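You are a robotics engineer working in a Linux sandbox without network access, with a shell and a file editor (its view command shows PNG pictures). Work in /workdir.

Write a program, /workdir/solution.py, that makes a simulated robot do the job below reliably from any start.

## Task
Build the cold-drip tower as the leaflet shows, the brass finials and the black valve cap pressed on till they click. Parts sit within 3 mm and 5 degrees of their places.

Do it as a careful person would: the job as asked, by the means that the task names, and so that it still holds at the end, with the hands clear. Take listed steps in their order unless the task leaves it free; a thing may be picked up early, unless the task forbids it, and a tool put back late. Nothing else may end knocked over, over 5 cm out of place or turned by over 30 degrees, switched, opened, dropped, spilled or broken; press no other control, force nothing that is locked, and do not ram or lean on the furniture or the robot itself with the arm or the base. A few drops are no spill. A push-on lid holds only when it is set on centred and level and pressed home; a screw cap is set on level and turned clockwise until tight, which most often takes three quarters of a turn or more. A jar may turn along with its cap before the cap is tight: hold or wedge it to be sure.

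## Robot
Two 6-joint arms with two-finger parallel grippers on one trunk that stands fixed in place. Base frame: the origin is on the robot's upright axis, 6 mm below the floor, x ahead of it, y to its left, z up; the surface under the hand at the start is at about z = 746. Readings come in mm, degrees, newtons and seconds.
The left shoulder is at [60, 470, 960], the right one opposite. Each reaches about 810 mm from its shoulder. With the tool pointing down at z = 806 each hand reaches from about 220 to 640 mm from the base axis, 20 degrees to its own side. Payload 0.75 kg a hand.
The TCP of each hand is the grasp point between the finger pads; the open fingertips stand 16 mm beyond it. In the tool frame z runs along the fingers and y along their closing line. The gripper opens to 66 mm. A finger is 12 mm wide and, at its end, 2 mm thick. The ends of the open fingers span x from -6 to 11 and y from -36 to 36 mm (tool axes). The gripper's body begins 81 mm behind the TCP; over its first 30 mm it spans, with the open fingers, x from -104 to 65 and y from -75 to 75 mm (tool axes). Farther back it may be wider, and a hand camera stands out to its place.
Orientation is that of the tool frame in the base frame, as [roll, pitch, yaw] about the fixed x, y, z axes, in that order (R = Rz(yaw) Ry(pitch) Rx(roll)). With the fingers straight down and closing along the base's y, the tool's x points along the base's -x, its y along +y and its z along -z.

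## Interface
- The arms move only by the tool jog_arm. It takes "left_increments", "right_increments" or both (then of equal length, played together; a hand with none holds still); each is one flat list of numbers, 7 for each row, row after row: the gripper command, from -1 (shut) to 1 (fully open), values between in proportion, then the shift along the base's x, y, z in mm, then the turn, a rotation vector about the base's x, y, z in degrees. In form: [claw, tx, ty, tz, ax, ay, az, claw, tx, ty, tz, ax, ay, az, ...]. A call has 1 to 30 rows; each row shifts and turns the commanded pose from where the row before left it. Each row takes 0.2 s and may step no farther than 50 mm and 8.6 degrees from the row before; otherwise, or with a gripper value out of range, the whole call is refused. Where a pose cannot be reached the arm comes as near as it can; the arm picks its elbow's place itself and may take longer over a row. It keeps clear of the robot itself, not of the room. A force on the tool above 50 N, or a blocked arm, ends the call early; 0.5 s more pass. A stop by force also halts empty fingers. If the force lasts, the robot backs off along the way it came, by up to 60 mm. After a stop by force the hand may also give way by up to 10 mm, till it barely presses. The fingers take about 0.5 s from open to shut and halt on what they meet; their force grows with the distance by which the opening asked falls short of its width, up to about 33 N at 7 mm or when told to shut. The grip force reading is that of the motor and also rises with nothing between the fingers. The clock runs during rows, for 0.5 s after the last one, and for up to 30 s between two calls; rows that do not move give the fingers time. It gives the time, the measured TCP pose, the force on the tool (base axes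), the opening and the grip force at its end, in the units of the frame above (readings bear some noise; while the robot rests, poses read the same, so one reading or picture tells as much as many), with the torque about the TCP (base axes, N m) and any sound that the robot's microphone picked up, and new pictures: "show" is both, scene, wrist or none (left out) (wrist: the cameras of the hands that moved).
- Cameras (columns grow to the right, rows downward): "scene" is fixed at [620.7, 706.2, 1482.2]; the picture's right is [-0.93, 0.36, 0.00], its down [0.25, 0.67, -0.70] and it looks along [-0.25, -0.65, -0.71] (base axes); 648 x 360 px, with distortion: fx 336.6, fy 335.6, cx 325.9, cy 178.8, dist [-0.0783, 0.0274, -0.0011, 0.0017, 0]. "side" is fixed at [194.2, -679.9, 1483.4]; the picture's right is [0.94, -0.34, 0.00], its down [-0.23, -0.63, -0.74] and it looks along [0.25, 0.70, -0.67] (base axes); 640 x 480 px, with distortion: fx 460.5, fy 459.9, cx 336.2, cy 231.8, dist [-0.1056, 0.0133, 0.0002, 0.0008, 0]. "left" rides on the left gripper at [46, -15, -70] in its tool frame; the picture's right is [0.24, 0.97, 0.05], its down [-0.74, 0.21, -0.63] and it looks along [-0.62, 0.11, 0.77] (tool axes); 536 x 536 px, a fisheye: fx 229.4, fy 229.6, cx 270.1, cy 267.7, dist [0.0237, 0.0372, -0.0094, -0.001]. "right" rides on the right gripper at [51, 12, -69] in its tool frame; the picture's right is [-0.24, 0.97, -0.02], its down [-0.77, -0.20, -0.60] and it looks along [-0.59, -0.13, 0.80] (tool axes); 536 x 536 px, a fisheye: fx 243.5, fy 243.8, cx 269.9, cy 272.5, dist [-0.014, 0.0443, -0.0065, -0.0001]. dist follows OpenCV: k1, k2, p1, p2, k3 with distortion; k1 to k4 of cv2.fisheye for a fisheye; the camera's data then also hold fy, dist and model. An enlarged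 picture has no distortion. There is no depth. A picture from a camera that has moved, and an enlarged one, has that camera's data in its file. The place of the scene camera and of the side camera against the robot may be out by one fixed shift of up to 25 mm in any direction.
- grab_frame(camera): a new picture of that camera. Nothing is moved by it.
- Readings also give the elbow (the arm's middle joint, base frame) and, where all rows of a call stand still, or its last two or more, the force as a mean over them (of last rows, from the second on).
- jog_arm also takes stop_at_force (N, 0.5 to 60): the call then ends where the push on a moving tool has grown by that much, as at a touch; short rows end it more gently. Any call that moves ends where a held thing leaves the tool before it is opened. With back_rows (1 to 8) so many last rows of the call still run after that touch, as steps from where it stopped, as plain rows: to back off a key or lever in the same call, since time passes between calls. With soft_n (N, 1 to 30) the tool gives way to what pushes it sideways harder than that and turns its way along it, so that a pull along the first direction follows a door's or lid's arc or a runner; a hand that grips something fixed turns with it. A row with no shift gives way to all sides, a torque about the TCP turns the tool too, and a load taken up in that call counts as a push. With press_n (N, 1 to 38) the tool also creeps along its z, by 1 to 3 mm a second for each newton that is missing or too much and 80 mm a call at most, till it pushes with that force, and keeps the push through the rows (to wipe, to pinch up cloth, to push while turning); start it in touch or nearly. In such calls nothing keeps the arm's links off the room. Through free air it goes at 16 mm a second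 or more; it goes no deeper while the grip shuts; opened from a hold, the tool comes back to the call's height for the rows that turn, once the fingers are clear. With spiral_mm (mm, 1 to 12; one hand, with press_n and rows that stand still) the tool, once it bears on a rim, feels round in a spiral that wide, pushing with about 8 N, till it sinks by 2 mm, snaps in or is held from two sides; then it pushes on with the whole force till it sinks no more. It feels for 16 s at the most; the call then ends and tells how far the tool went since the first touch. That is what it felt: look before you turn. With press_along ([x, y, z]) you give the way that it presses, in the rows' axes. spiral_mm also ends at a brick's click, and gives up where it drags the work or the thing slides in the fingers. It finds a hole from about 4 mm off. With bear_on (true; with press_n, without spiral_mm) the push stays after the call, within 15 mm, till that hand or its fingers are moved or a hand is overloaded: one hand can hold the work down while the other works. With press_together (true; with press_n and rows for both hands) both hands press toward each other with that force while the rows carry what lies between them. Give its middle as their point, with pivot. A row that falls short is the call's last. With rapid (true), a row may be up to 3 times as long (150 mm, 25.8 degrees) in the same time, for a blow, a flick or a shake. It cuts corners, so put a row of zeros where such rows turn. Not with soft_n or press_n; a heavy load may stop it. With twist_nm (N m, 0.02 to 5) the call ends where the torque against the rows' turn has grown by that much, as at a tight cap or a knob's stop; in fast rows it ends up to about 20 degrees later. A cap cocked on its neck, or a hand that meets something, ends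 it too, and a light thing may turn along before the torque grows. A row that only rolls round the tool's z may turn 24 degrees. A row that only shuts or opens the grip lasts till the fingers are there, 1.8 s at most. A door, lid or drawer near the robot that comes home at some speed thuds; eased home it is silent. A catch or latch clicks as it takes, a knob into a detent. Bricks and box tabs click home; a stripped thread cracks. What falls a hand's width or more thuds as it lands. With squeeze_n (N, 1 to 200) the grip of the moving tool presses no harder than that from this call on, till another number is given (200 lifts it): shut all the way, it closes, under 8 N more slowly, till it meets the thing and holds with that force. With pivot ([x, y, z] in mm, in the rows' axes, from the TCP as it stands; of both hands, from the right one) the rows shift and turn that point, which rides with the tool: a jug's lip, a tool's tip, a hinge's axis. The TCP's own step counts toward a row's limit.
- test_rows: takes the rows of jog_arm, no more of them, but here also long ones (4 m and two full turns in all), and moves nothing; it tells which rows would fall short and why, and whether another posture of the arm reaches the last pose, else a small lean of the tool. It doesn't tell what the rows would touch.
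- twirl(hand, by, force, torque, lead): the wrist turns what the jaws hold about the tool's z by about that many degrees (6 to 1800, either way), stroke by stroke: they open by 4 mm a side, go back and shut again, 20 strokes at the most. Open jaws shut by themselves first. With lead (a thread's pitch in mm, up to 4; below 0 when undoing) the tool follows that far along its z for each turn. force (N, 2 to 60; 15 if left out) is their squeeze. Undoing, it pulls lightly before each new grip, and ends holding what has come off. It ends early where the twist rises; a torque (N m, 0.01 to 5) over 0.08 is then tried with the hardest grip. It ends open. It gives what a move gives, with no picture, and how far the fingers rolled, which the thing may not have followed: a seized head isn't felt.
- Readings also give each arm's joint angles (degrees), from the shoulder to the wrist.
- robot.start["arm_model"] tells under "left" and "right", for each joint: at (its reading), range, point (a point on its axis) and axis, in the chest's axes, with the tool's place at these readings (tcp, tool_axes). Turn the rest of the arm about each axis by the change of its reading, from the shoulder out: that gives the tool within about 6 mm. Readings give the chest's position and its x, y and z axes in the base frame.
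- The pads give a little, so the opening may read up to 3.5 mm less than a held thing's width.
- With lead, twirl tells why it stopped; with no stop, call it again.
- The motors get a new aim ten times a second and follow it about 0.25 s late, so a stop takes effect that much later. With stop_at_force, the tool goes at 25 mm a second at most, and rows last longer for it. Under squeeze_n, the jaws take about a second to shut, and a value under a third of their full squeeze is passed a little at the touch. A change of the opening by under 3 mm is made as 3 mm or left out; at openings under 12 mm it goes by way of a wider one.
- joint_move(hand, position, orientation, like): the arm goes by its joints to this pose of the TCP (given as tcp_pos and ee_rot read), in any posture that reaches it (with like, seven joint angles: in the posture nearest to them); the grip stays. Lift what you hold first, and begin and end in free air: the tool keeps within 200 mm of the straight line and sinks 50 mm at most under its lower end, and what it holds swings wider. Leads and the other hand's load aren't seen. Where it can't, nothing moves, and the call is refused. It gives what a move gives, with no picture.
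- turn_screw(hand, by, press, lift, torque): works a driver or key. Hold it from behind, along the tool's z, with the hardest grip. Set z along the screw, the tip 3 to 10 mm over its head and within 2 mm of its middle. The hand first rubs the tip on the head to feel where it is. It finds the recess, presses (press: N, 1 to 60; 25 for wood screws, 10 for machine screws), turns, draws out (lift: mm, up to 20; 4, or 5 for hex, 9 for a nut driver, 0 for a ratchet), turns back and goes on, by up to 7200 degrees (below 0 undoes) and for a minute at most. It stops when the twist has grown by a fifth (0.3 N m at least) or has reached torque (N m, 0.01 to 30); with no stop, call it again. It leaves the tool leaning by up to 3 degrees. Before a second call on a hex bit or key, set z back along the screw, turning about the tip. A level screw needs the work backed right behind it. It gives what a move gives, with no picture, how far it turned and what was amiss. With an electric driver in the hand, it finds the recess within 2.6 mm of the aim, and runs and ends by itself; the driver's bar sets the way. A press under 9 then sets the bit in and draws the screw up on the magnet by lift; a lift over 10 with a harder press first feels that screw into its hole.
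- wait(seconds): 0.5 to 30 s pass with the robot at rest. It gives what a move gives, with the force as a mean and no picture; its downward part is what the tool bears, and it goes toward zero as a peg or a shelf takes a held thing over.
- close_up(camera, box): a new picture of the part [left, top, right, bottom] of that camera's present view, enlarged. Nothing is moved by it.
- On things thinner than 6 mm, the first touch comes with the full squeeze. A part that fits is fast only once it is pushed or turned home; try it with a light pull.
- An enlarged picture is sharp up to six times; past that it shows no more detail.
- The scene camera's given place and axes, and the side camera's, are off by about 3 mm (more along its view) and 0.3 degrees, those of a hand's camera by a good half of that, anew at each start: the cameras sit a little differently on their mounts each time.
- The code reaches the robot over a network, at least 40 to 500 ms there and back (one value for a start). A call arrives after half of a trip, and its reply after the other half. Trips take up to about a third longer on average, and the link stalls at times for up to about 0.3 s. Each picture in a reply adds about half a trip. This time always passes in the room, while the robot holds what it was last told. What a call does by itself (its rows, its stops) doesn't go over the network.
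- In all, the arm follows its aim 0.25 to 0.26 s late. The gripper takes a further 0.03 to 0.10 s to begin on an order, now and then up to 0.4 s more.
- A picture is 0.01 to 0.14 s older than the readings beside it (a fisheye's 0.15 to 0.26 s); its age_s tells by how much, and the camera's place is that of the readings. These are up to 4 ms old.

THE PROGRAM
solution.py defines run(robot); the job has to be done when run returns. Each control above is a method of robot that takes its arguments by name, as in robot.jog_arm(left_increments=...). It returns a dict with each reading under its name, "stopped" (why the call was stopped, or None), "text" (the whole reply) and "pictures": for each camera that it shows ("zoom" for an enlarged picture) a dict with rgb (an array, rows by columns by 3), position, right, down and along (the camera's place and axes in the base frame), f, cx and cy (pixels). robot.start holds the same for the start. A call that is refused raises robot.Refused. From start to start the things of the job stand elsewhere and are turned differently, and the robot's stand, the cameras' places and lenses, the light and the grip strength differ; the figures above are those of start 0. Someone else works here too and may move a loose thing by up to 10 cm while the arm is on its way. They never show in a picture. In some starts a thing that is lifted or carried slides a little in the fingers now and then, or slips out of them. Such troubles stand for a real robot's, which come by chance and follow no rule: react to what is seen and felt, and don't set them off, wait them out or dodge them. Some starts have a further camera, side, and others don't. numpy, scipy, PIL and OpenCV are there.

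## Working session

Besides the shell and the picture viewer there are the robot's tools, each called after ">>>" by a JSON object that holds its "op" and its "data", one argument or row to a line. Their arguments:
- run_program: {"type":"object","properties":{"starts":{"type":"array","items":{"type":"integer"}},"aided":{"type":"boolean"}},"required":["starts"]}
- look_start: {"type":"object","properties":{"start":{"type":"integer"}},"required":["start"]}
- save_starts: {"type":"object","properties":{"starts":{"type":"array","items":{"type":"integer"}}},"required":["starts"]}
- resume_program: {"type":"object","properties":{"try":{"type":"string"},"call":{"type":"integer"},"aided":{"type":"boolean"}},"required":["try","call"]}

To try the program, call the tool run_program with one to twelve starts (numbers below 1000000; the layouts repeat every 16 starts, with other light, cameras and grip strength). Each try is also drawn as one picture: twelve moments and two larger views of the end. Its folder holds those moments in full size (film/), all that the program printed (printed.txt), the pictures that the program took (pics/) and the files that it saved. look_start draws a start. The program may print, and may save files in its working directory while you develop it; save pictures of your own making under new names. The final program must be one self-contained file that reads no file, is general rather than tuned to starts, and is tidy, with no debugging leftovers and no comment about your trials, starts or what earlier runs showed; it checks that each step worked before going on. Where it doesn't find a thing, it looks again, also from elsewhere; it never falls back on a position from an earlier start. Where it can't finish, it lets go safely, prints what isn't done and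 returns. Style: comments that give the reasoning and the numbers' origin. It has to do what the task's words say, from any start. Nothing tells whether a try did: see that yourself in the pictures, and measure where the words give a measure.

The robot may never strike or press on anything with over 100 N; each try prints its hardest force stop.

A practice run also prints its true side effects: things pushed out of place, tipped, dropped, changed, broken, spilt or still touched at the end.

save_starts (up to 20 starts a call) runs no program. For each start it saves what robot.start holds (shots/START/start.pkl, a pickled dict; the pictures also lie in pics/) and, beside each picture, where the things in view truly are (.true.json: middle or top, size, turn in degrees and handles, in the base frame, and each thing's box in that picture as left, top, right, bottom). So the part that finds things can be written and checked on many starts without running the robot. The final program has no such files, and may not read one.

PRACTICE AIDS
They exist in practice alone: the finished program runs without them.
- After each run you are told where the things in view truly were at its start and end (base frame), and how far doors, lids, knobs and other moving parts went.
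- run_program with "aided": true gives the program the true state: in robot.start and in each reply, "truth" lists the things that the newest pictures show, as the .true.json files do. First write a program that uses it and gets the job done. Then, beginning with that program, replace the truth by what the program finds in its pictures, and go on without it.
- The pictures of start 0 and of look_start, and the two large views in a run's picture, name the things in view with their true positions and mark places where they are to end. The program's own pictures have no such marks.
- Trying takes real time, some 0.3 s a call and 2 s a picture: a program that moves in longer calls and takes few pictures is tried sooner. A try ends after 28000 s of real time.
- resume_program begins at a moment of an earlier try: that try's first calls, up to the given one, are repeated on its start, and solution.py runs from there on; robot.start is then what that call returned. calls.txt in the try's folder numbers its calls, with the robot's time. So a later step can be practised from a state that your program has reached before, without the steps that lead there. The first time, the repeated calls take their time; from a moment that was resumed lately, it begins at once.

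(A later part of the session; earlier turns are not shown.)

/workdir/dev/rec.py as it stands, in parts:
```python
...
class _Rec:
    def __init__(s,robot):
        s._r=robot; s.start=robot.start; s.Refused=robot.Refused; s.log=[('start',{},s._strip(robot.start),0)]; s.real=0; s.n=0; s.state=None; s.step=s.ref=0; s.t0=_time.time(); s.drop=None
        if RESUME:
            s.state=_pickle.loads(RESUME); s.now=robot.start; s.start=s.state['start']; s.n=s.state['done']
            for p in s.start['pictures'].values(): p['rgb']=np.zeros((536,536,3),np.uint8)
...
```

```bash
cd /workdir && sed -i 's/s.t0=_time.time(); s.drop=None/s.t0=_time.time(); s.drop=None; s.ev=[]/' dev/rec.py && grep -n "s.ev=\[\]" dev/rec.py | cut -c1-60 && cat src/f_arm.py && cat src/g_plan.py
```

```text
8:        s._r=robot; s.start=robot.start; s.Refused=robot.R
26:        print('   offer',T[:3,3],T[:3,2],*getattr(s,'ev',
# ---------------------------------------------------------------- moving an arm

class Trouble(Exception):
    """A step did not go as planned."""


class Barred(Trouble):
    """There is no free way to a pose; nothing has moved."""


class Astray(Trouble):
    """The tower is not where it was."""


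class Lost(Trouble):
    """A part has been looked for everywhere in vain."""


class Arm:
    """Drives one arm so that its readings, not its commands, come to the wanted values."""
    GIVE = np.array([0.7, 0.24, 0.15, 0.6, 0.6, 0.6]) * DEG     # each joint's yield per N m, measured by pressing
    DEAD = np.array([0.04, 0.02, 0.04, 0.1, 0.05, 0.1]) * DEG   # a smaller turn than this is not worth asking for

    def __init__(self, robot, side, belief):
        self.robot, self.side = robot, side
        self.chain = Chain(robot.start, side)
        self.outward = np.sign(self.chain.shoulder[1])
        self.mount = inv(read_pose(robot.start, side)) @ camera_pose(robot.start["pictures"][side])
        self.calibration = Calibration(belief, self.chain, self.mount)
        self.clicks = 0
        self.note(robot.start)
        self.aim, self.command, self.claw, self.held = self.q, self.read, 1.0, None
        self.ways = np.ones(6, int)                     # the direction in which each joint last turned
        self.bias, self.push = np.zeros(6), np.zeros(3)

    def call(self, control, **arguments):
        try:
            return getattr(self.robot, control)(**arguments)
        except self.robot.Refused as refusal:
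            raise Barred(str(refusal))

    def note(self, reply):
        self.q, self.read = self.chain.read(reply, self.side), read_pose(reply, self.side)
        self.opening, self.force = reply[self.side + "_grip_width"], np.array(reply[self.side + "_ft_force"])
        self.clicks += any(sound in reply.get("heard", "") for sound in ("click", "snap"))
        self.calibration.moved_to(self.q)
        if reply.get("stopped"):                        # the robot then holds the pose that it reads
            self.aim, self.command, self.push = self.q, self.read, np.zeros(3)
            raise Trouble(reply["stopped"])

    def frame(self):
        return self.calibration.tool(self.q, self.read)

    def bearing(self, point):
        return np.arctan2(*(point - self.chain.shoulder)[1::-1])

    def lag(self, q):
        """Reading less command at rest: droop under the arm's weight, and friction against the last turn."""
        weight = self.calibration.errors(q)[1, 6]
        droop = np.array([0, 0.28 + 0.13 * weight, 0.4, 0, 0.2, 0])
        friction = np.array([0.09, 0.27 + 0.08 * abs(weight), 0.4, 0.18, 0.21, 0.14])
        return (droop - friction * self.ways) * DEG + self.bias

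    def swing(self, q):
        """Goes to a posture by the joints; this also makes the robot's commanded pose known."""
        self.ways = np.where(q > self.q, 1, -1)
        self.bias *= 0.7
        aim = q - self.lag(q)
        T = self.chain.forward(aim)
        reply = self.call("joint_move", hand=self.side, position=T[:3, 3].tolist(),
                          orientation=Rotation.from_matrix(T[:3, :3]).as_euler("xyz", degrees=True).tolist(),
                          like=np.insert(aim * self.chain.signs / DEG, 2, 0).tolist())
        self.aim, self.command, self.push = aim, T, np.zeros(3)
        self.note(reply)

    def glide(self, q):
        """Goes the way of a swing at some 10 cm a second, so that what slips out is not flung."""
        self.ways = np.where(q > self.q, 1, -1)
        self.bias, self.push = 0.7 * self.bias, np.zeros(3)
        count = max(np.linalg.norm((self.chain.forward(q) - self.read)[:3, 3]) / 18, np.abs(q - self.q).max() / (4 * DEG))
        self.send(np.linspace(self.aim, q - self.lag(q), int(count) + 3)[1:])

    def send(self, aims):
        """Commands these joint angles, one to a row, and lets the arm come to rest."""
        rows, self.aim = [], aims[-1]
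        for aim in aims:
            A, B = self.command, self.chain.forward(aim)
            shift, turn = (B - A)[:3, 3], rotvec(B[:3, :3] @ A[:3, :3].T) / DEG
            count = int(max(np.linalg.norm(shift) / 20, np.linalg.norm(turn) / 5)) + 1
            shift, turn = (shift / count).round(1), (turn / count).round(2)     # as the robot itself rounds them
            self.command = pose(A[:3, 3] + count * shift, rot(count * turn * DEG) @ A[:3, :3])
            rows += [np.r_[self.claw, shift, turn]] * count
        rows += [np.r_[self.claw, np.zeros(6)]] * 2
        for first in range(0, len(rows), 30):
            self.note(self.call("jog_arm", **{self.side + "_increments": np.ravel(rows[first:first + 30]).tolist()}))

    def line(self, T, pace=6.0, push=None):
        """Moves the true tool straight to T, pace mm to a row.

        With a push (a force in newtons) the joints are sent on by as much as they yield to it. Without
        one the tool is taken to be in free air, and what it misses by is learnt for the next move.
        """
        start, before = self.frame().T, self.q
        twist = between(start, T)
        pushed, self.push = self.push, np.zeros(3) if push is None else push
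        count = int(max(np.linalg.norm(twist[:3]) / pace, np.linalg.norm(twist[3:]) / (3 * DEG),
                        np.linalg.norm(self.push - pushed) / 2)) + 2
        aims, q, wanted = [self.aim], self.q, self.q
        for t in np.arange(1, count + 1) / count:
            q = self.calibration.readings_for(nudge(start, twist * t), q[3])
            if q is None:
                raise Trouble("out of reach")
            going = np.abs(q - wanted) > self.DEAD
            self.ways = np.where(going, np.sign(q - wanted), self.ways)
            going |= (wanted != before) & ((q - wanted) * self.ways > 0)
            wanted = np.where(going, q, wanted)
            aim = wanted - self.lag(wanted)
            if push is not None or pushed.any():
                force = (pushed + (self.push - pushed) * t) @ T[:3, :3]
                aims.append(aim + self.GIVE * (force @ self.chain.jacobian(q)[:3]) / 1000)
            else:
                aims.append(np.where(going, aim, aims[-1]))
        self.send(aims[1:])
        REC.note("line", (self.side, before, wanted, aims[0], self.aim, self.q, self.ways, pace, push, self.force)) #DEV
        if push is None:
            self.bias += 0.35 * np.clip(self.q - wanted, -DEG / 2, DEG / 2) * (wanted != before)

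    def grip(self, opening):
        self.claw = float(np.clip(opening / 33 - 1, -1, 1))
        self.send([self.aim] * 2)

    def view(self, points=None):
        """A new picture from this hand; given points, enlarged so that they fill it."""
        if points is None:
            picture = self.call("grab_frame", camera=self.side)["pictures"][self.side]
        else:
            lens = Lens(self.robot.start["pictures"][self.side])
            seen = apply(inv(self.frame().T @ self.calibration.mount.T), points)
            flat = np.clip(seen[:, :2] / np.maximum(seen[:, 2:], 1), -1.8, 1.8)
            middle, half = (flat.max(0) + flat.min(0)) / 2, max(np.ptp(flat, axis=0).max() / 2, 0.17)
            corners = lens.project(np.c_[middle + half * np.array([(-1, -1), (-1, 1), (1, -1), (1, 1)]), np.ones(4)])
            low, high = np.sort(corners, 0)[1:3]        # the enlargement spans the box's straightened corners
            box = np.r_[np.clip(low, 0, lens.size - 20), np.clip(np.maximum(high, low + 20), 20, lens.size)]
            picture = self.call("close_up", camera=self.side, box=box.astype(int).tolist())["pictures"]["zoom"]
        self.read = camera_pose(picture) @ inv(self.mount)
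        return View(picture, self)


# ---------------------------------------------------------------- choosing grips, ways and viewpoints

PAD = np.array([4.0, 0.0, 9.0])         # the middle of the fingertips' pads, in tool axes
TALL = 250.0                            # height of a bottle that may stand beside the work
TIP = np.array([9.0, 0.0, 16.0])        # the corner of the fingertips that is lowest when they lean
LIFT = 25.0                             # a part is lifted straight by this much more than frees it

# Where a part is taken: its width there, and the heights that may be used.
GRIPS = {
    "carafe": (46.4, (71,)), "dark post": (19, (70, 85, 100)), "shelf": (21.65, (0,)), "cylinder": (55, (55,)),
    "sieve": (12.8, (51,)), "dish": (58, (12,)), "pale post": (19, (55, 70, 84)), "finial": (21, (11,)),
    "tank": (54.4, (78,)), "stem": (10, (94,)), "lid": (58, (12,)), "cap": (24.2, (8,)), "base": (21.75, (0,)),
}


def skin(x, y, z, spacing):
    """Points on the faces of a box."""
    axes = [np.linspace(*span, int((span[1] - span[0]) / spacing) + 2) for span in (x, y, z)]
    points = np.stack(np.meshgrid(*axes), -1).reshape(-1, 3)
    return points[((points == points.min(0)) | (points == points.max(0))).any(1)]


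# The gripper's rail, the camera, the bracket opposite it and the wrist (tool axes).
BODY = np.vstack([skin((-20, 24), (-75, 75), (-105, -71), 14), skin((30, 68), (-32, 32), (-100, -66), 12),
                  skin((-113, -38), (-22, 22), (-140, -92), 25), skin((-30, 30), (-30, 30), (-230, -105), 30)])


def finger_points(opening):
    z = np.r_[16, 12, 8, 2, -5, np.arange(-13, -75, -8)]
    upper, lower = np.maximum(0.353 * z - 6.7, -25), np.where(z < -42, 31, 12.3 - 0.204 * z)
    inner, outer = 1.97 - 0.123 * z, np.minimum(7.9 - 0.385 * z, 25)
    return np.vstack([np.c_[x, side * (opening / 2 + y), z] for x in np.linspace(upper, lower, 5)
                      for y in (inner, outer) for side in (1, -1)])


def hand_points(opening):
    return np.vstack([BODY, finger_points(opening)])


def hull_points(part):
    shape = part.shape
    if isinstance(shape, Plate):
        face = np.vstack([shape.outline(12)[0], ring_points(35, 0, 25)[0]])
        return np.vstack([face, face + UP * shape.height]) * part.belief.scale
    return np.vstack([ring_points(radius, z, 15)[0] for radius, bottom, top in shape.hull
                      for z in np.linspace(bottom, top, int((top - bottom) / 25) + 2)]) * part.belief.scale


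def cheapest(options, complaint):
    """What goes with the least of the costs that the options begin with."""
    cost, *rest = min(options, key=lambda option: option[0])
    if cost == np.inf:
        raise Trouble(complaint)
    return rest


class Planner:
    def __init__(self, kit):
        self.kit, self.belief, self.bounds = kit, kit.belief, [(UP, 0)] * 3
        self.mishaps = []                               # poses of the tool at which something went wrong

    def other(self, arm):
        return next(other for other in self.kit.arms if other is not arm)

    def beyond_work(self, points):
        """How far the points lie past the outer and far ends of the work, where other things stand."""
        return np.max([points @ way - limit for way, limit in self.bounds], 0)

    def mark_out(self):
        """The work reaches to a little past the trays, and to a hand's width past any part beside them."""
        left, right = (tray.frame().T[:3, 3] for tray in self.kit.trays)
        along = unit((left - right) * [1, 1, 0])
        edges = np.vstack([apply(tray.frame().T, hull_points(tray)) for tray in self.kit.trays])
        parts = np.array([part.frame().T[:3, 3] for part in self.kit.parts if part.found and not part.holder])
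        self.bounds = [(way, max((edges @ way).max() + 50, (parts @ way).max() + 110, limit))
                       for way, (_, limit) in zip((along, -along, np.cross(along, UP)), self.bounds)]

    def room(self, arm, skip=None, hands=True):
        """A function that tells how far each point stays from the table, the robot, the parts and the other hand."""
        solids = [(part.shape, part.inward()) for part in self.kit.parts + self.kit.trays
                  if part.found and part is not skip and part is not arm.held]
        other = self.other(arm)
        tree = cKDTree(apply(other.frame().T, hand_points(other.opening)))

        def clearance(points):
            heights, (x, y, z) = points[:, 2] - self.belief.table, (points - arm.chain.shoulder).T
            least = np.min([np.minimum(heights, 50), np.maximum(heights - TALL, -self.beyond_work(points)),
                            outside(x - 45, z + 100), outside(np.hypot(x, y) - 130, z)], 0)     # platform, pedestal
            for shape, X in solids:
                local = apply(X, points)
                near = (np.hypot(local[:, 0], local[:, 1]) < shape.radius + 50) & (local[:, 2] < shape.height + 50)
                if near.any():
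                    least[near] = np.minimum(least[near], shape.distance(local[near]))
            return np.minimum(least, tree.query(points, distance_upper_bound=70)[0] - 15) if hands else least

        return clearance

    def strain(self, arm, T, lift):
        """How badly the arm is placed for moving straight between T and so much above it."""
        cost, roll = 0.0, 0.0
        for step, height in enumerate(np.linspace(0, lift, 4 if lift else 1)):
            q = arm.calibration.readings_for(raised(T, height), roll)
            if q is None or (np.abs(q - arm.chain.limits.mean(1)) > np.ptp(arm.chain.limits, axis=1) / 2 - 5 * DEG).any():
                return np.inf
            both = np.array([q, q + self.belief.x[arm.calibration.joints][:6]])
            elbow, wrist = (both[:, 2].min() - arm.chain.crook) / DEG, np.abs(both[:, 4]).min() / DEG
            if elbow < 14:
                return np.inf
            swivel = abs(q[3] - roll) / DEG if step else 0
            # A straight elbow or wrist magnifies every small correction; a rolled forearm is hard to unwind.
            cost = max(cost, (max(45 - elbow, 0) / 15) ** 2 + (max(20 - wrist, 0) / 7) ** 2 + (swivel / 20) ** 2
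                       + (q[3] / (75 * DEG)) ** 2 + (q[4] < 0))
            roll = q[3]
        return cost

    def opening_for(self, part):
        return min(GRIPS[part.kind][0] * self.belief.scale + (16 if part.frame().T[2, 2] > 0.8 else 10), 66)

    def lift_for(self, part):
        """How far the hand has to rise to be over the part, or to have it out of its rack."""
        level = abs(part.frame().T[2, 2]) < 0.8
        return LIFT + (part.shape.radius + 10 if level else max(part.shape.height - min(GRIPS[part.kind][1]), 15))

    def grasps(self, part, floor=1.8):
        """Poses of the tool in the part's axes, with their costs; the fingertips stay above the floor given.

        A part that has fallen over is taken across its axis or from its foot, with the hand either way
        round, and less deep so as to miss the table.
        """
        flat, scale, erect = isinstance(part.shape, Plate), self.belief.scale, part.frame().T[2, 2]
        leans = np.arange(5, 76, 5) if erect > 0.8 else np.arange(36, 145, 9) if erect > -0.8 else np.arange(122, 178, 6)
        depths = (0,) if abs(erect) > 0.8 else (0, 2.5, 4.5)
        tips = finger_points(0)[finger_points(0)[:, 2] > -15] - PAD
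        for lean, depth, azimuth, height in product(leans if erect > 0.8 else np.r_[leans, -leans], depths,
                                                    (150, -30) if flat else (0,), GRIPS[part.kind][1]):
            R = tool_rotation(azimuth * DEG, lean * DEG)
            lowest = floor - (tips @ R[2]).min() if erect > 0.8 else 0
            highest = part.shape.height * scale - floor - (tips @ R[2]).max() if erect < -0.8 else np.inf
            point = (part.shape.web * scale if flat else 0) + UP * np.clip(height * scale, lowest, highest)
            grasp = pose(point - R @ PAD - [np.sign(lean) * depth, 0, 0], R)
            if part.shape.distance(apply(grasp, BODY) / scale).min() > 5:
                yield grasp, ((abs(lean) - 30) / 40) ** 2 + height / 100 + depth / 2

    def best_turn(self, arm, part, T, grasp, opening, lift, clearance):
        """The best of the turns about its own axis that leave the part the same, as (cost, angle)."""
        ahead = (heading(arm.bearing(T[:3, 3])) if abs(T[2, 2]) > 0.8 else -UP) @ T[:3, :3]
        straight = np.arctan2(ahead[1], ahead[0]) - np.arctan2(grasp[1, 2], grasp[0, 2])
        turns = np.arange(-130, 131, 10) if abs(T[2, 2]) > 0.8 else np.arange(-42, 43, 7)
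        angles = np.arange(3) * 120 * DEG if isinstance(part.shape, Plate) else straight + turns * DEG
        points, best = hand_points(opening), (np.inf, 0.0)
        regions = np.digitize(points[:, 2], (-65, -15))
        for angle in sorted(angles, key=lambda angle: abs(wrap(angle - straight))):
            cost, tool = (wrap(angle - straight) / (60 * DEG)) ** 2, turned(T, angle) @ grasp
            placed = apply(tool, points)
            if cost >= best[0] or placed[:, 2].min() < self.belief.table - 2:
                continue
            cost += self.strain(arm, tool, lift)
            cost += sum(6 * np.exp(-np.square(between(tool, U) / spread(60, 15)).sum()) for U in self.mishaps)
            if cost < best[0]:
                gaps = clearance(placed)
                gaps = np.array([gaps[regions == region].min() for region in range(3)])     # body, shanks, tips
                if (gaps > (1.5, 1, 0.3 if T[2, 2] > 0.8 else -1.5)).all():     # beside a fallen part a tip may touch down
                    best = min(best, (cost + np.square(np.maximum((15, 8, 5) - gaps, 0) / (8, 3, 3)).sum(), angle))
        return best

    def seats(self, part):
        """Poses in the tower in which the part may be let go, with their costs."""
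        drops = range(0, 22, 3) if part.kind == "sieve" else (0,)       # the fingers barely fit into the cylinder
        return [(drop / 2, raised(self.kit.target(part), drop)) for drop in drops]

    def rests(self, arm, part):
        """The same on the flat inner strip of the arm's tray, for taking a fresh hold."""
        scale, shape, flat, options = self.belief.scale, part.shape, isinstance(part.shape, Plate), []
        spots = np.array([(x, -arm.outward * y, TRAY) for x in range(-100, 101, 20) for y in (40, 70, 100)]) * scale
        spots = apply(self.kit.trays[self.kit.arms.index(arm)].frame().T, spots)
        others = np.vstack([apply(other.frame().T, hull_points(other)) for other in self.kit.parts
                            if other.found and other is not part])
        # A tenon is too narrow to stand on; a disc set down just short of on its rim tips over the right way up.
        tilts = TILTS.get(part.kind, (0, 80 if shape.height < shape.radius else 90, 180))[part.kind in ("dark post", "stem"):]
        for T, turn in [(shape.resting(tilt), turn) for tilt in tilts
                        for turn in (range(0, 120, 20) if flat else range(0, 360, 45) if tilt % 180 else (0,))]:
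            poses = [pose(spot, rot(UP * (arm.bearing(spot) + turn * DEG))) @ pose(T[:3, 3] * scale, T[:3, :3])
                     for spot in spots]
            gaps = [cKDTree(others[:, :2]).query(apply(U, hull_points(part))[:, :2])[0].min() for U in poses]
            reaches = np.linalg.norm((spots - arm.chain.shoulder)[:, :2], axis=1)
            best = (np.minimum(gaps, 50) - np.abs(reaches - 430) / 8).argmax()
            if gaps[best] > 8:
                options.append((8 * (1 - T[2, 2]) ** 2 + 2 * np.cos(turn * DEG) * T[0, 2], poses[best]))     # its head best toward the arm
        return options

    def berth(self, arm, part, grasp, goals, clearance):
        """The least cost of bringing the part to one of the goals with this grasp, and its pose there."""
        opening, options = min(GRIPS[part.kind][0] * self.belief.scale + 7, 66), [(np.inf, None)]
        for extra, T in goals:
            cost, angle = self.best_turn(arm, part, T, grasp, opening, self.kit.headroom(part) + 15, clearance)
            options.append((cost + extra, turned(T, angle)))
        return min(options, key=lambda option: option[0])

    def choose(self, part, goals):
        """The cost, the arm and the grasp that best suit both where the part is and one of goals(arm)."""
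        best, T = (np.inf, None, None), part.frame().T
        grasps = sorted(self.grasps(part), key=lambda entry: entry[1])
        for arm in self.kit.arms:
            clearance, ends = self.room(arm, skip=part, hands=False), goals(arm)
            for grasp, cost in grasps:
                if cost < best[0]:
                    taking, angle = self.best_turn(arm, part, T, grasp, self.opening_for(part), self.lift_for(part), clearance)
                    if cost + taking < best[0]:
                        cost += taking + self.berth(arm, part, grasp, ends, clearance)[0]
                        if cost < best[0]:
                            best = cost, arm, turned(pose(), angle) @ grasp
        return best

    def poke(self, part):
        """The arm, and its pose in the part's axes, for pressing on the part's top with shut fingers."""
        options = []
        for arm, lean in product(self.kit.arms, range(10, 46, 5)):
            R = tool_rotation(0, lean * DEG)
            touch = pose(UP * part.shape.height * self.belief.scale - R @ TIP, R)
            cost, angle = self.best_turn(arm, part, part.frame().T, touch, 0, 25, self.room(arm, part, hands=False))
            lever = np.linalg.norm((part.middle() - arm.chain.shoulder)[:2])
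            options.append((cost + (lean / 25) ** 2 + lever / 150, arm, turned(pose(), angle) @ touch))
        return cheapest(options, "no hand can press it")

    def site(self):
        """Where to build: a place between the trays, on a free straight way, that both arms reach with ease."""
        kit, T = self.kit, self.kit.base.frame().T
        rim = apply(T, hull_points(kit.base))
        loose = [(part.shape, part.inward()) for part in kit.parts[1:] if part.found]

        def gap(shift):
            return min([kit.level_at(rim + shift).min()]
                       + [shape.distance(apply(X, rim + shift + 20 * UP)).min() for shape, X in loose])

        # The table is known to reach as far forward as the trays' inner front corners do.
        a, b = (apply(tray.frame().T, np.array([-150, -side * 145, 0]) * self.belief.scale)
                for tray, side in zip(kit.trays, (1, -1)))
        back, least = unit(np.cross(UP, b - a)), min(gap(0) - 1, 8)
        shifts = np.array([(x, y, 0) for x in range(-240, 1, 10) for y in range(-120, 121, 10)])
        reaches = np.array([np.linalg.norm((T[:3, 3] + shifts - arm.chain.shoulder)[:, :2], axis=1) for arm in kit.arms])
        costs = (np.maximum(reaches - [[560], [590]], 0) ** 2).sum(0) / 50 + 0.1 * np.linalg.norm(shifts, axis=1)
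        best = (np.inf, np.zeros(3))
        for cost, shift in sorted(zip(costs, shifts), key=lambda entry: entry[0]):
            if cost < best[0] and (((rim + shift - a) @ back).min() > 0 or not shift.any()):
                cost += max(30 - gap(shift), 0)
                if cost < best[0] and all(gap(shift * t) > least for t in np.linspace(1, 0.1, 10)):
                    best = cost, shift
        return T[:3, 3] + best[1]

    def tow(self, shift):
        """The arm and the grasp, one fingertip in the recess and one outside, for sliding the base this far."""
        base, options = self.kit.base, []
        for arm in self.kit.arms:
            clearance = self.room(arm, skip=base, hands=False)
            for grasp, cost in self.grasps(base, self.kit.parts[1].place[2] * self.belief.scale):
                taking, angle = self.best_turn(arm, base, base.frame().T, grasp, 40, 40, clearance)
                grasp = turned(pose(), angle) @ grasp
                T = base.frame().T @ grasp
                room = min([clearance(apply(T, BODY) + t * shift).min() for t in np.linspace(0, 1, 5)]
                           + [base.shape.distance(apply(grasp, BODY) / self.belief.scale).min()])
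                cost += taking + self.strain(arm, pose(shift) @ T, 40) + (max(20 - room, 0) / 4) ** 2
                options.append((cost, arm, grasp))
        return cheapest(options, "no hand reaches it")

    def aloft(self, arm, q, height):
        """A posture like q with the tool at least this high, drawn in toward the shoulder if need be."""
        T = arm.calibration.tool(q, arm.chain.forward(q)).T
        T[2, 3] = max(T[2, 3], height)
        for _ in range(30):
            lifted = arm.calibration.readings_for(T, q[3])
            if lifted is not None and lifted[2] - arm.chain.crook > min(20 * DEG, q[2] - arm.chain.crook - DEG):
                return lifted
            T[:3, 3] -= 10 * heading(q[0])
        return q

    def route(self, arm, goal):
        """Postures that lead to the goal with the hand and its load clear of everything."""
        clearance = self.room(arm)
        points = np.vstack([hand_points(arm.opening)[::2]] + ([apply(arm.held.link.T, hull_points(arm.held))] if arm.held else []))

        def tool(q):
            return arm.calibration.tool(q, arm.chain.forward(q)).T

        ends = [apply(tool(q), points) for q in (arm.q, goal)]
        rooms, low = [clearance(end).min() for end in ends], min(tool(q)[2, 3] for q in (arm.q, goal))
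        options, legs = [], {}

        def shortfall(a, b):
            worst = 0.0
            for q in np.linspace(a, b, int(np.abs((b - a) / [1, 1, 1, 3, 3, 4]).max() / (2.5 * DEG)) + 4)[1:]:
                placed = apply(tool(q), points)
                # The soft arm strays up to 3 cm under way, less so near the ends.
                wanted = min([35] + [room - 3 + 0.15 * np.linalg.norm(placed - end, axis=1).min()
                                     for room, end in zip(rooms, ends)])
                worst = max(worst, (wanted - clearance(placed).min()) / max(wanted, 5))
            return worst

        for height, rungs in product(low + np.arange(0, 400, 40), ((), (50,), (40, 100))):
            up, down = ([self.aloft(arm, q, min(tool(q)[2, 3] + rung, height)) for rung in (*rungs, np.inf)]
                        for q in (arm.q, goal))
            stops = [arm.q]
            for q in up + down[::-1]:
                if min(np.abs(q - stops[-1]).max(), np.abs(q - goal).max()) > DEG:
                    stops.append(q)
            ways = [(tuple(a), tuple(b)) for a, b in zip(stops, stops[1:] + [goal])]
            legs.update({way: shortfall(*np.array(way)) for way in ways if way not in legs})
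            options.append((max(legs[way] for way in ways), stops[1:] + [goal]))
            if options[-1][0] < 0.1:
                break
        worst, stops = min(options, key=lambda option: option[0])
        if worst > 0.1: print("  route shortfall %.2f" % worst, np.round(rooms)) #DEV
        if worst > 0.75:
            raise Barred("no free way")
        return stops

    def vantages(self, arm, points, distance, turn, lean, worker=None):
        """Poses, best first, from which the points show past the fingers, about so far off, turned and leaning.

        Beside a working hand's pose, the view is to be across that hand's. Else the place is not well known
        yet, and the hand stays higher than any part stands.
        """
        clearance, middle, hand, options = self.room(arm, hands=False), points.mean(0), hand_points(66), []
        solids = [(part.shape, part.inward()) for part in self.kit.parts if part.found and part.holder not in self.kit.arms]
        busy = worker is not None and cKDTree(np.vstack([apply(raised(worker, height), hand) for height in (0, 50, 100)]))
        for stretch, swerve, dip in product((1, 1.2, 1.45, 1.75), range(-45, 46, 15), (-14, -5, 5, 14, 28)):
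            R = tool_rotation(arm.bearing(middle) + (turn + swerve) * DEG, (lean + dip) * DEG)
            T = pose(middle - R @ (arm.mount[:3, 3] + stretch * distance * unit([-0.2, 0, 1])), R)
            cost, placed, eye = 2 * stretch + (dip / 20) ** 2 + self.strain(arm, T, 0) / 6, apply(T, hand), apply(T, arm.mount[:3, 3])
            cost += 2 * (R[:, 1] @ worker[:3, 1]) ** 2 if busy else (swerve / 30) ** 2
            if cost < np.inf and clearance(placed).min() > 42 and (
                    busy.query(placed[::3])[0].min() > 75 if busy else placed[:, 2].min() > self.belief.table + 170):
                hidden = [shape.hides(apply(X, points + 12 * unit(eye - middle)), apply(X, eye), 2) for shape, X in solids]
                options.append((cost + 6 * np.any(hidden, 0).mean(), T))
        return [T for _, T in sorted(options, key=lambda option: option[0])]
```

```bash
cd /workdir && cat src/e_kit.py
```

```text
# ---------------------------------------------------------------- the kit on the table

class Part:
    """One part. Its link is its pose on its holder: the table (None), a hand, or the base."""

    def __init__(self, belief, kind, place=None, *stages):
        self.belief, self.kind, self.shape = belief, kind, SHAPES[kind]
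        self.place, self.stages = place, stages
        self.guides, self.entry = stages[0] if stages else ((), 0)      # of the stage that it is at
        self.link = Link(belief, pose(), spread(0, 0))
        self.holder, self.found, self.taken_from = None, False, None

    def frame(self):
        if self.holder is None:
            return self.link.frame()
        if isinstance(self.holder, Part):
            return self.holder.frame() @ self.belief.scaled(self.link.frame(), 1)
        return self.holder.frame() @ self.link.frame()

    def inward(self):
        """From the robot's axes and millimetres to the part's own axes and units."""
        return np.diag([1 / self.belief.scale] * 3 + [1]) @ inv(self.frame().T)

    def middle(self):
        return apply(self.frame().T, UP * self.shape.height * self.belief.scale / 2)

    def doubt(self, mm, degrees):
        """A spread for this part; the turn of a round one about its own axis is of no concern."""
        return spread(mm, degrees) * [1, 1, 1, 1, 1, isinstance(self.shape, Plate)]

    def slid(self, mm, degrees, rest=0.5):
        """A spread for a shift and a turn on the level, whichever way up it lies; rest is for all else."""
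        up = np.minimum(np.abs(self.frame().T[2, :3]), 1)
        return self.doubt(rest + mm * np.sqrt(1 - up ** 2), rest + degrees * up)

    def pass_to(self, holder, sigmas):
        frame = self.frame() if holder is None else holder.frame().inverse() @ self.frame()
        self.link.become(self.belief.scaled(frame, -1) if isinstance(holder, Part) else frame, sigmas)
        self.holder = holder


class Kit:
    def __init__(self, belief, arms):
        self.belief, self.arms = belief, arms
        self.parts = [Part(belief, *step) for step in STEPS]
        self.trays = [Part(belief, "tray") for _ in range(2)]
        self.base = self.parts[0]

    def of(self, kind):
        return [part for part in self.parts if part.kind == kind]

    def known(self):
        return [part for part in self.parts + self.trays if part.found and (part.holder is not self.base or self.base.found)]

    def guides(self, part):
        return [self.parts[index] for index in part.guides]

    def target(self, part):
        """The part's pose in the tower, shifted as far as its guides stand off where it meets them."""
        mouth = part.place + UP * part.entry
        shifts = [apply(guide.link.T, mouth - guide.place) - mouth for guide in self.guides(part) if guide.holder]
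        shift = np.mean(shifts, 0) * [1, 1, 0] if shifts else 0
        return self.base.frame().T @ pose((part.place + shift) * self.belief.scale)

    def sits(self, part, proud):
        """Whether the part is at its place within the task's 3 mm and 5 degrees, but for standing so much proud."""
        T = inv(self.target(part)) @ part.frame().T
        yaw = wrap(np.arctan2(T[1, 0], T[0, 0]), 120 * DEG) * isinstance(part.shape, Plate)
        return np.hypot(*T[:2, 3]) < 3.5 and -4 < T[2, 3] < 2.5 + proud and min(T[2, 2], np.cos(yaw)) > np.cos(4.5 * DEG)

    def install(self, part):
        part.holder = self.base
        part.link.become(Frame(pose(part.place)), spread(0, 0))

    def headroom(self, part):
        """How far (mm) above its place the part is over everything that surrounds that place."""
        tops = [other.place[2] + other.shape.height for other in self.parts if other.holder is self.base
                and np.hypot(*(other.place - part.place)[:2]) < other.shape.radius + part.shape.radius]
        return max([top - part.place[2] for top in tops] + [part.stages[0][1]]) * self.belief.scale

    def seen_from(self, view, part):
        return self.belief.scaled(view.camera().inverse() @ part.frame(), -1)

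    def match(self, view, part):
        """Looks for the part where it may be, leaving out what other parts and the other hand hide."""
        camera, scale = view.camera().T, self.belief.scale
        others = [(other.shape, other.inward() @ camera) for other in self.known() if other is not part]
        hands = [(hand_solids(arm.opening), inv(arm.frame().T) @ camera) for arm in self.arms if arm is not view.arm]

        def visible(points):
            shown = view.shows(points * scale)
            points = points * scale - 1.5 * unit(points)
            for shape, X in others:
                shown &= ~shape.hides(apply(X, points), X[:3, 3], 0)
            for solids, X in hands:
                shown &= ~blocked(solids, apply(X, points), X[:3, 3], 1.5)
            return shown

        frame = self.seen_from(view, part)
        return Match(view, part.shape, frame.T, self.belief.covariance(frame), visible).search()

    def accept(self, part, match):
        frame = self.seen_from(match.view, part)
        self.belief.learn(frame.J, match.information, match.information @ between(frame.T, match.T) + match.pull)

    def spot(self, view, part):
        """Learns the part's pose from a picture, allowing that it was nudged; tells whether it shows."""
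        least = FAINT.get(part.kind, 0.35)
        match, kept = self.match(view, part), self.belief.P.copy()
        if match.share > 0.12 and match.quality < 1.4 * least:
            if part.holder in self.arms:
                part.link.loosen(part.doubt(4, 4))
            else:
                loose = part.holder or part
                loose.link.loosen(loose.slid(5, 4, 0))
            wider = self.match(view, part)
            if wider.quality > 1.2 * max(match.quality, least):
                match = wider
                match.wide = True #DEV
            else:
                self.belief.P = kept
        seen = match.share > 0.12 and match.quality > least
        view.shown = getattr(view, "shown", []) + [(part, match, part.frame().T)] #DEV
        if seen:
            self.accept(part, match)
        return seen

    def seat_camera(self, view):
        """The open fingers in the picture tell how the camera sits on the hand."""
        frame = view.arm.calibration.mount.frame().inverse()
        doubt = self.belief.covariance(frame) + np.diag(spread(0.7, 0) ** 2)
        match = Match(view, Fingers(), frame.T, doubt, lambda points: True).search()
        if match.quality > 0.7:
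            information = match.information / 30        # every picture shows the same outline, so each adds little
            self.belief.learn(frame.J, information, information @ between(frame.T, match.T))

    def calibrate(self, views):
        """Learns the arms' errors from all sightings of the base and the shelves; tells if that worked."""
        belief = self.belief
        blank = belief.x.copy(), belief.P.copy()
        plates, sightings = [self.base] + self.of("shelf"), {}
        for view in views:
            for kind, match in find_plates(view, belief):
                T = view.camera().T @ match.T
                sightings[view, plates[0 if kind == "base" else 1 if T[1, 3] > 0 else 2]] = match
        for part in plates:
            places = {key: key[0].camera().T @ match.T for key, match in sightings.items() if key[1] is part}
            if not places:
                return False
            typical = min(places.values(), key=lambda T: sum(np.linalg.norm((T - U)[:3, 3]) for U in places.values()))
            part.link.anchor, part.found = typical, True
            for key, T in places.items():
                match = sightings.pop(key)
                turn = between(T, typical)[5]           # a plate looks the same every 120 degrees
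                if np.linalg.norm((T - typical)[:3, 3]) < 130:
                    T = nudge(match.T, np.r_[np.zeros(5), turn - wrap(turn, 120 * DEG)])
                    sightings[key] = Match(key[0], part.shape, T, np.diag(spread(2, 2) ** 2)).search()
        for _ in range(2):
            self.settle(views, plates, sightings, blank)
            for view in views:
                view.arm.calibration.moved_to(view.q)
                for part in plates:
                    kept = belief.P.copy()
                    part.link.loosen(spread(2, 1))
                    match = self.match(view, part)
                    belief.P = kept
                    sightings.pop((view, part), None)
                    if match.quality > 0.42 and match.share > 0.5:
                        sightings[view, part] = match
        self.settle(views, plates, sightings, blank)
        return all(sum(view.arm is arm and part is self.base for view, part in sightings) > 1 for arm in self.arms)

    def settle(self, views, plates, sightings, blank):
        """The first errors are too large for one linear step, so the sightings are taken in repeatedly."""
        belief = self.belief
        for _ in range(4):
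            belief.P = blank[1].copy()
            for part in plates:
                part.link.become(Frame(part.link.T), spread(100, 30))
            fixed = slice(0, self.base.link.slot.start)
            belief.P[fixed, fixed] *= 100
            belief.rests(self.base.frame(), 0, 0.2, 0.05)
            for shelf in plates[1:]:
                belief.rests(shelf.frame(), RACKED["shelf"], 1.5, 5)    # on its two bars, or tipped over one
            for view in views:
                view.arm.calibration.moved_to(view.q)
                for part in plates:
                    if (view, part) in sightings:
                        self.accept(part, sightings[view, part])
            information = np.linalg.inv(blank[1][fixed, fixed])
            belief.learn(np.eye(belief.SIZE)[fixed], information, information @ (blank[0] - belief.x)[fixed])

    def posed(self, views):
        """The pictures with their cameras' poses, and with masks of what no known thing accounts for."""
        posed = [(view, view.camera().T, view.free.copy()) for view in views]
        for (view, camera, free), part in product(posed, self.known()):
            X = part.inward() @ camera
            points = part.shape.edges(X[:3, 3], 2)[0]
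            if isinstance(part.shape, Plate):           # something may lie on it, so only its edges are masked
                foot, out = part.shape.outline(2)
                points = np.vstack([points, foot[((X[:3, 3] - foot) * out).sum(1) > 0]])
            pixels = view.lens.project(apply(np.linalg.inv(X), points)).round().astype(np.int32)
            if not isinstance(part.shape, Plate):
                cv2.fillConvexPoly(free, cv2.convexHull(pixels), 0)
            cv2.polylines(free, pixels[:, None], True, 0, 4)
        return posed

    def scan(self, views, shape, T, step, count=12):
        """How well all the pictures together show the shape at each place of a square grid around T."""
        scale, spacing = self.belief.scale, (shape.radius + shape.height / 3) / 5
        offsets = (np.indices((count, count, 1)).reshape(3, -1).T - [(count - 1) / 2, (count - 1) / 2, 0]) * step
        total, weight = np.zeros(len(offsets)), np.full(len(offsets), 0.3)
        for view, camera, free in views:
            X = inv(camera) @ T
            X[:3, 3] /= scale
            distance = np.linalg.norm(X[:3, 3])
            if X[2, 3] < 0.4 * distance or distance > 700:
                continue
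            eye = inv(X)[:3, 3]
            points, tangents = shape.edges(eye, spacing)
            own = ~shape.hides(points, eye, -0.4)
            pixels, normals, J = view.trace(X, points[own], tangents[own])
            weights = shares(pixels, 0.7 * spacing * view.lens.f[0] / distance)
            weights *= min(1, (400 / distance) ** 2) / weights.sum()
            pixels = pixels + (offsets @ T[:3, :3] / scale @ J[:, :, :3].reshape(-1, 3).T).reshape(len(offsets), -1, 2)
            counted = sample(free, pixels, cv2.INTER_NEAREST)
            total += view.support(pixels, normals, 1) * counted @ weights
            weight += counted @ weights
        return T[:3, 3] + offsets, total / weight

    def find_trays(self, views):
        """Each tray carries a shelf in its near, outer quarter."""
        for tray, shelf, side in zip(self.trays, self.of("shelf"), (1, -1)):
            best = -1
            for yaw in np.arange(-40, 41, 2.5) * DEG:
                middle = shelf.frame().T[:3, 3] + rot(UP * yaw) @ [78, -side * 48, 0]
                turn = rot(UP * yaw)
                places, scores = self.scan(views, tray.shape, pose([*middle[:2], self.belief.table], turn), 4, 26)
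                if scores.max() > best:
                    best, T = scores.max(), pose(places[scores.argmax()], turn)
            self.put(tray, T, spread((3, 3, 0.5), (0.1, 0.1, 1.5)))

    def put(self, part, T, sigmas):
        """Enters a part's pose, tied to the base so that later corrections carry it along."""
        base = self.base.frame()
        part.link.become(base @ Frame(inv(base.T) @ T), sigmas)
        part.holder, part.found = None, True

    def level_at(self, points):
        """How far (mm) the points lie outside the nearest tray, in plan."""
        return np.min([tray.shape.beyond_outline(apply(tray.inward(), points)) for tray in self.trays], 0)

    def decks(self, kind, fallen):
        """What a part may rest on (None is the table), with its level and its possible tilts there."""
        table, scale = self.belief.table, self.belief.scale
        tilts = TILTS.get(kind, (0, 90, 180)) if fallen else (0,)
        plates = [part for part in self.parts if fallen and part.found and isinstance(part.shape, Plate)]
        plates += self.trays * (fallen or kind not in RACKED)
        return ([(None, table, tilts)] + [(tray, table + RACKED[kind] * scale, (0,)) for tray in self.trays if kind in RACKED]
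                + [(plate, plate.frame().T[2, 3] + plate.shape.height * scale, tilts) for plate in plates])

    def spots(self, views, kind, tiles, fallen):
        """The better poses for a part within 60 mm squares around the given points, and their scores."""
        shape, scale, spots = SHAPES[kind], self.belief.scale, []
        for deck, level, tilts in self.decks(kind, fallen):
            def overhang(points):
                return deck.shape.beyond_outline(apply(deck.inward(), points)) if deck else -self.level_at(points)

            poses, scores, near = [pose()], [0.0], tiles[overhang(tiles + UP * level) < 35] + UP * level
            for tilt in tilts:
                T, span = shape.resting(tilt), 120 if isinstance(shape, Plate) else 360 if tilt % 180 else 1
                for tile, yaw in product(near, np.arange(0, span * DEG, 5 / (shape.height / 2 + shape.radius))):
                    U = pose(tile, rot(UP * yaw)) @ pose(T[:3, 3] * scale, T[:3, :3])
                    p, s = self.scan(views, shape, U, 3, 20)
                    peaks = np.flatnonzero(s == cv2.dilate(s.reshape(20, 20), np.ones((5, 5))).ravel())
                    peaks = peaks[np.argsort(s[peaks])[-4:]]
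                    poses += [pose(place, U[:3, :3]) for place in p[peaks]]
                    scores += list(s[peaks])
            poses = np.array(poses)
            axes = poses[:, None, :3, 3] + np.linspace(0, shape.height * scale, 7)[:, None] * poses[:, None, :3, 2]
            gaps = [other.shape.distance(apply(other.inward(), axes), hollow=False).min(1) for other in self.known()
                    if other is not deck and other not in self.trays]
            vacant = np.all(np.array(gaps) > min(0.6 * shape.radius, 12), 0)
            spots.append((poses, np.array(scores) * (overhang(axes[:, 3]) < 3) * vacant))
        return map(np.concatenate, zip(*spots))

    def candidates(self, views, kind, near=None):
        """Poses in which a part of this kind seems to rest, as (merit, pose); a merit of 1 is typical.

        It is looked for standing on or beside the trays, or, near a given point, in any way that it may have fallen.
        """
        belief, shape, fallen = self.belief, SHAPES[kind], near is not None
        radius, heights, colour, typical = LOOKS[kind]
        tiles = np.array([(x, y, 0) for x in range(200, 850, 60) for y in range(-750, 751, 60)])
        tiles = tiles[np.hypot(*(tiles - near).T[:2]) < 200 if fallen else self.level_at(tiles) < 130]
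        poses, scores = self.spots(views, kind, tiles, fallen)
        radius = radius or 0.7 * shape.radius * fallen   # a lying rod mirrors the lamp along its middle
        skin = np.vstack([ring_points(radius, z, 100)[0] for z in heights]) * belief.scale
        wood = np.array([(x, y, TRAY) for x in range(-130, 131, 26) for y in range(-130, 131, 26)]) * belief.scale
        wood = np.vstack([apply(tray.frame().T, wood) for tray in self.trays])
        woods = [view.tint(apply(inv(camera), wood)) for view, camera, _ in views]
        found = []
        for _ in range(60 if fallen else 35):
            if scores.max() < 0.4 * typical:
                break
            T = poses[scores.argmax()]
            scores[(np.linalg.norm((poses - T)[:, :3, 3], axis=1) < 12) & (poses[:, :3, 2] @ T[:3, 2] > 0.7)] = 0
            p, s = self.scan(views, shape, T, 1, 7)
            T = pose(p[s.argmax()], T[:3, :3])
            tints = [view.tint(apply(inv(camera) @ T, skin)) - wood for (view, camera, _), wood in zip(views, woods)]
            tints = [tint for tint in tints if np.isfinite(tint).all()]
            if len(tints) > 1:
                miss = (np.median(tints, 0) - colour) / ([0.12, 0.05, 0.09] + (0.3 if fallen else 0.15) * np.abs(colour))
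                self.dbg = getattr(self, "dbg", []) + [(kind, p[s.argmax()], s.max(), np.median(tints, 0))] #DEV
                # A tall thing beside the trays is likelier a glass or a bottle than a part that nobody has moved.
                stray = not fallen and shape.height > 25 and T[2, 3] < belief.table + 1
                found.append((min(s.max() / typical, 1.15 + fallen) - 0.02 * miss @ miss - 0.4 * stray, T))
        return sorted(found, key=lambda offer: -offer[0])

    def identify(self, part, views, rivals):
        """Gives the part whichever of these poses, or the first turned end for end, best explains the pictures."""
        belief, outcomes = self.belief, []
        x, P = belief.x, belief.P
        if isinstance(part.shape, Turned):
            rivals = rivals + [rivals[0] @ pose(UP * part.shape.height * belief.scale, rot([0, np.pi, 0]))]
        for T, propped in product(rivals, (False, True)):
            belief.x, belief.P, lengths = x.copy(), P.copy(), []
            self.put(part, T, spread(0, 0))
            part.link.loosen(part.slid(4, 3, 5 if propped else 0.8))
            for view in views:
                match = self.match(view, part)
                if match.share > 0.3 and match.quality:
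                    self.accept(part, match)
                    lengths.append(match.evidence())
                    REC.offer(T, propped, match, lengths[-1]) #DEV
            if lengths and all(found > 1.6 * FAINT.get(part.kind, 0.35) * called for found, called in lengths):
                outcomes.append((np.sum(lengths, 0) @ [1, -0.3] * (1 - 0.1 * propped), part.link.anchor, belief.x, belief.P))
        part.found = bool(outcomes)
        _, part.link.anchor, belief.x, belief.P = max(outcomes or [(0, rivals[0], x, P)], key=lambda outcome: outcome[0])

    def find(self, views, parts):
        """Finds round parts that stand upright; places are shared out so that they are best explained."""
        offers = [(*offer, kind) for kind in {part.kind for part in parts} for offer in self.candidates(views, kind)]
        places = []
        for merit, T, kind in sorted(offers, key=lambda offer: -offer[0]):
            near = [claims for U, radius, claims in places if np.linalg.norm((T - U)[:2, 3]) < 1.2 * radius + 8]
            if near:
                near[0].setdefault(kind, (merit, T))
            else:
                places.append((T, SHAPES[kind].radius, {kind: (merit, T)}))
        gains = np.reshape([max(claims.get(part.kind, [0])[0] - 0.55, 0) for part in parts for _, _, claims in places],
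                           (len(parts), len(places)))
        for row, column in zip(*linear_sum_assignment(gains, maximize=True)):
            if gains[row, column]:
                self.put(parts[row], places[column][2][parts[row].kind][1], parts[row].doubt(1.5, 1))
```

```bash
cd /workdir && awk '/== step 19/,0' runs/022_start42/trace.txt | cut -c1-150 | head -70
```

```text
== step 19 call 735
cap right lean 45 cost 4.6 inf
  route shortfall 0.38 [31.  6.]
   #738 r cap q73 s100 u2 d2.2
   #741 r cap q53 s100 u7 d0.4
  at grasp [ 1.6 -0.   1.4]
  opening 24.6 of 25.8
   #747 r cap q66 s74 u3 d2.4
  route shortfall 0.25 [ 8. 30.]
  refused 750 it found no way there; nothing moved
  barred
   #756 r lid q83 s71 u1 d1.0, stem q71 s24 u0 d0.1, cap q65 s74 u1 d2.7
   #757 l lid q0 s0 u0 d0.0!, stem q0 s0 u0 d0.0!, cap q0 s0 u0 d0.0!
  miss [-0.9  3.  28.1] tilt [ 0.6 -0. ]
   #759 r lid q85 s68 u1 d0.5, stem q76 s24 u0 d0.1, cap q69 s73 u0 d0.3
   #760 l lid q0 s0 u0 d0.0!, stem q0 s0 u0 d0.0!, cap q0 s0 u0 d0.0!
  near [-1.2  0.1  2.2]
  near [-0.6  0.5  2.1]
  down 6 [ 0.3 -0.4  6.2] [5.1 5.4 5.1]
  down 6 [0.6 1.2 6.1] [ 0.  -0.6  8.8]
stuck cap [0.6 1.2 0.6]
   #768 r lid q81 s67 u0 d0.7, stem q73 s14 u0 d0.1, cap q66 s72 u0 d0.5
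   #769 l lid q0 s0 u0 d0.0!, stem q0 s0 u0 d0.0!, cap q0 s0 u0 d0.0!
  miss [0.1 1.3 0.2] tilt [-0.7 -1.7]
   #771 r lid q83 s67 u0 d0.1, stem q75 s23 u1 d0.1, cap q66 s70 u0 d0.8
   #772 l lid q0 s0 u0 d0.0!, stem q0 s0 u0 d0.0!, cap q0 s0 u0 d0.0!
  near [0.1 0.9 3. ]
  down 6 [ 0.3 -0.8  6.2] [5.4 5.6 4.3]
  down 6 [ 1.2 -0.6  5.8] [-3.2 -4.2  4.2]
stuck cap [ 1.2 -0.6  0.3]
   #778 r lid q81 s66 u1 d0.9, stem q68 s14 u0 d0.1, cap q66 s68 u2 d3.5
   #779 l lid q78 s58 u0 d0.7, stem q0 s11 u0 d0.0!, cap q79 s66 u6 d9.2W
  miss [-1.9 -4.7  2.3] tilt [-0.4  4.6]
   #781 r lid q82 s67 u1 d0.5, stem q74 s23 u2 d0.1, cap q62 s76 u7 d2.2
   #782 l lid q75 s55 u0 d0.2, stem q69 s22 u33 d1.0, cap q67 s67 u26 d1.6
  near [0.2 0.1 3.3]
  down 6 [-0.1 -0.   7. ] [4.8 4.2 5.1]
  down 6 [ 1.1 -0.   6.9] [ 1.9  2.4 12. ]
stuck cap [ 1.1 -0.   1.4]
   #787 r lid q85 s66 u0 d0.1, stem q76 s17 u0 d0.1, cap q65 s74 u1 d2.6
   #788 l lid q76 s57 u1 d0.4, stem q70 s14 u0 d0.0, cap q66 s67 u20 d2.7
  miss [-0.4  0.2  1.5] tilt [-0.5 -2.2]
   #790 r lid q84 s68 u1 d0.5, stem q73 s23 u0 d0.1, cap q64 s75 u0 d0.9
   #791 l lid q77 s57 u0 d0.2, stem q69 s22 u2 d0.1, cap q70 s68 u16 d1.5
  near [ 0.2 -0.2  2.9]
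  down 6 [-0.2 -0.1  7. ] [5.2 5.1 5.6]
  down 6 [-1.4  0.8  6.9] [-2.7 -3.8  7.5]
stuck cap [-1.4  0.8  1.4]
   #797 r lid q79 s65 u3 d1.5, stem q71 s14 u0 d0.0, cap q71 s74 u1 d2.3
   #798 l lid q77 s51 u2 d1.0, stem q77 s14 u0 d0.1, cap q62 s72 u9 d2.6
  miss [0.2 0.4 1.4] tilt [-0.7 -0.5]
   #800 r lid q84 s68 u1 d0.6, stem q76 s23 u2 d0.0, cap q65 s75 u1 d1.1
   #801 l lid q80 s52 u0 d0.2, stem q81 s23 u6 d0.1, cap q60 s73 u15 d1.7
  near [-0.4 -0.3  3.7]
  down 6 [ 0.5 -1.   6.8] [4.6 5.1 4.3]
  down 6 [ 0.9 -0.6  6.7] [-1.8 -1.7  9. ]
stuck cap [ 0.9 -0.6  1.2]
   #806 r lid q82 s65 u1 d0.9, stem q75 s14 u0 d0.0, cap q64 s75 u1 d2.5
   #807 l lid q80 s52 u1 d0.3, stem q79 s14 u0 d0.1, cap q63 s73 u7 d2.5
  miss [ 0.4 -0.3  1.2] tilt [-1.3 -0.6]
   #809 r lid q83 s67 u2 d0.7, stem q74 s23 u1 d0.0, cap q66 s75 u1 d1.0
   #810 l lid q78 s53 u1 d0.3, stem q81 s23 u0 d0.0, cap q63 s73 u5 d1.2
  near [ 0.6 -0.1  2.7]
  down 6 [-0.8 -0.7  7. ] [4.7 5.4 3.9]
  down 6 [-0.5  0.   6.8] [-3.3 -3.8  5.1]
stuck cap [-0.5  0.   1.3]
   #816 r lid q83 s64 u0 d0.5, stem q79 s14 u0 d0.0, cap q70 s75 u1 d2.5
   #817 l lid q79 s85 u1 d0.6, stem q0 s13 u0 d0.0!, cap q61 s58 u30 d3.1
  miss [0.1 0.1 1.3] tilt [-0.5 -1.2]
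   #819 r lid q84 s67 u2 d0.8, stem q66 s23 u0 d0.0, cap q65 s75 u1 d1.0
```

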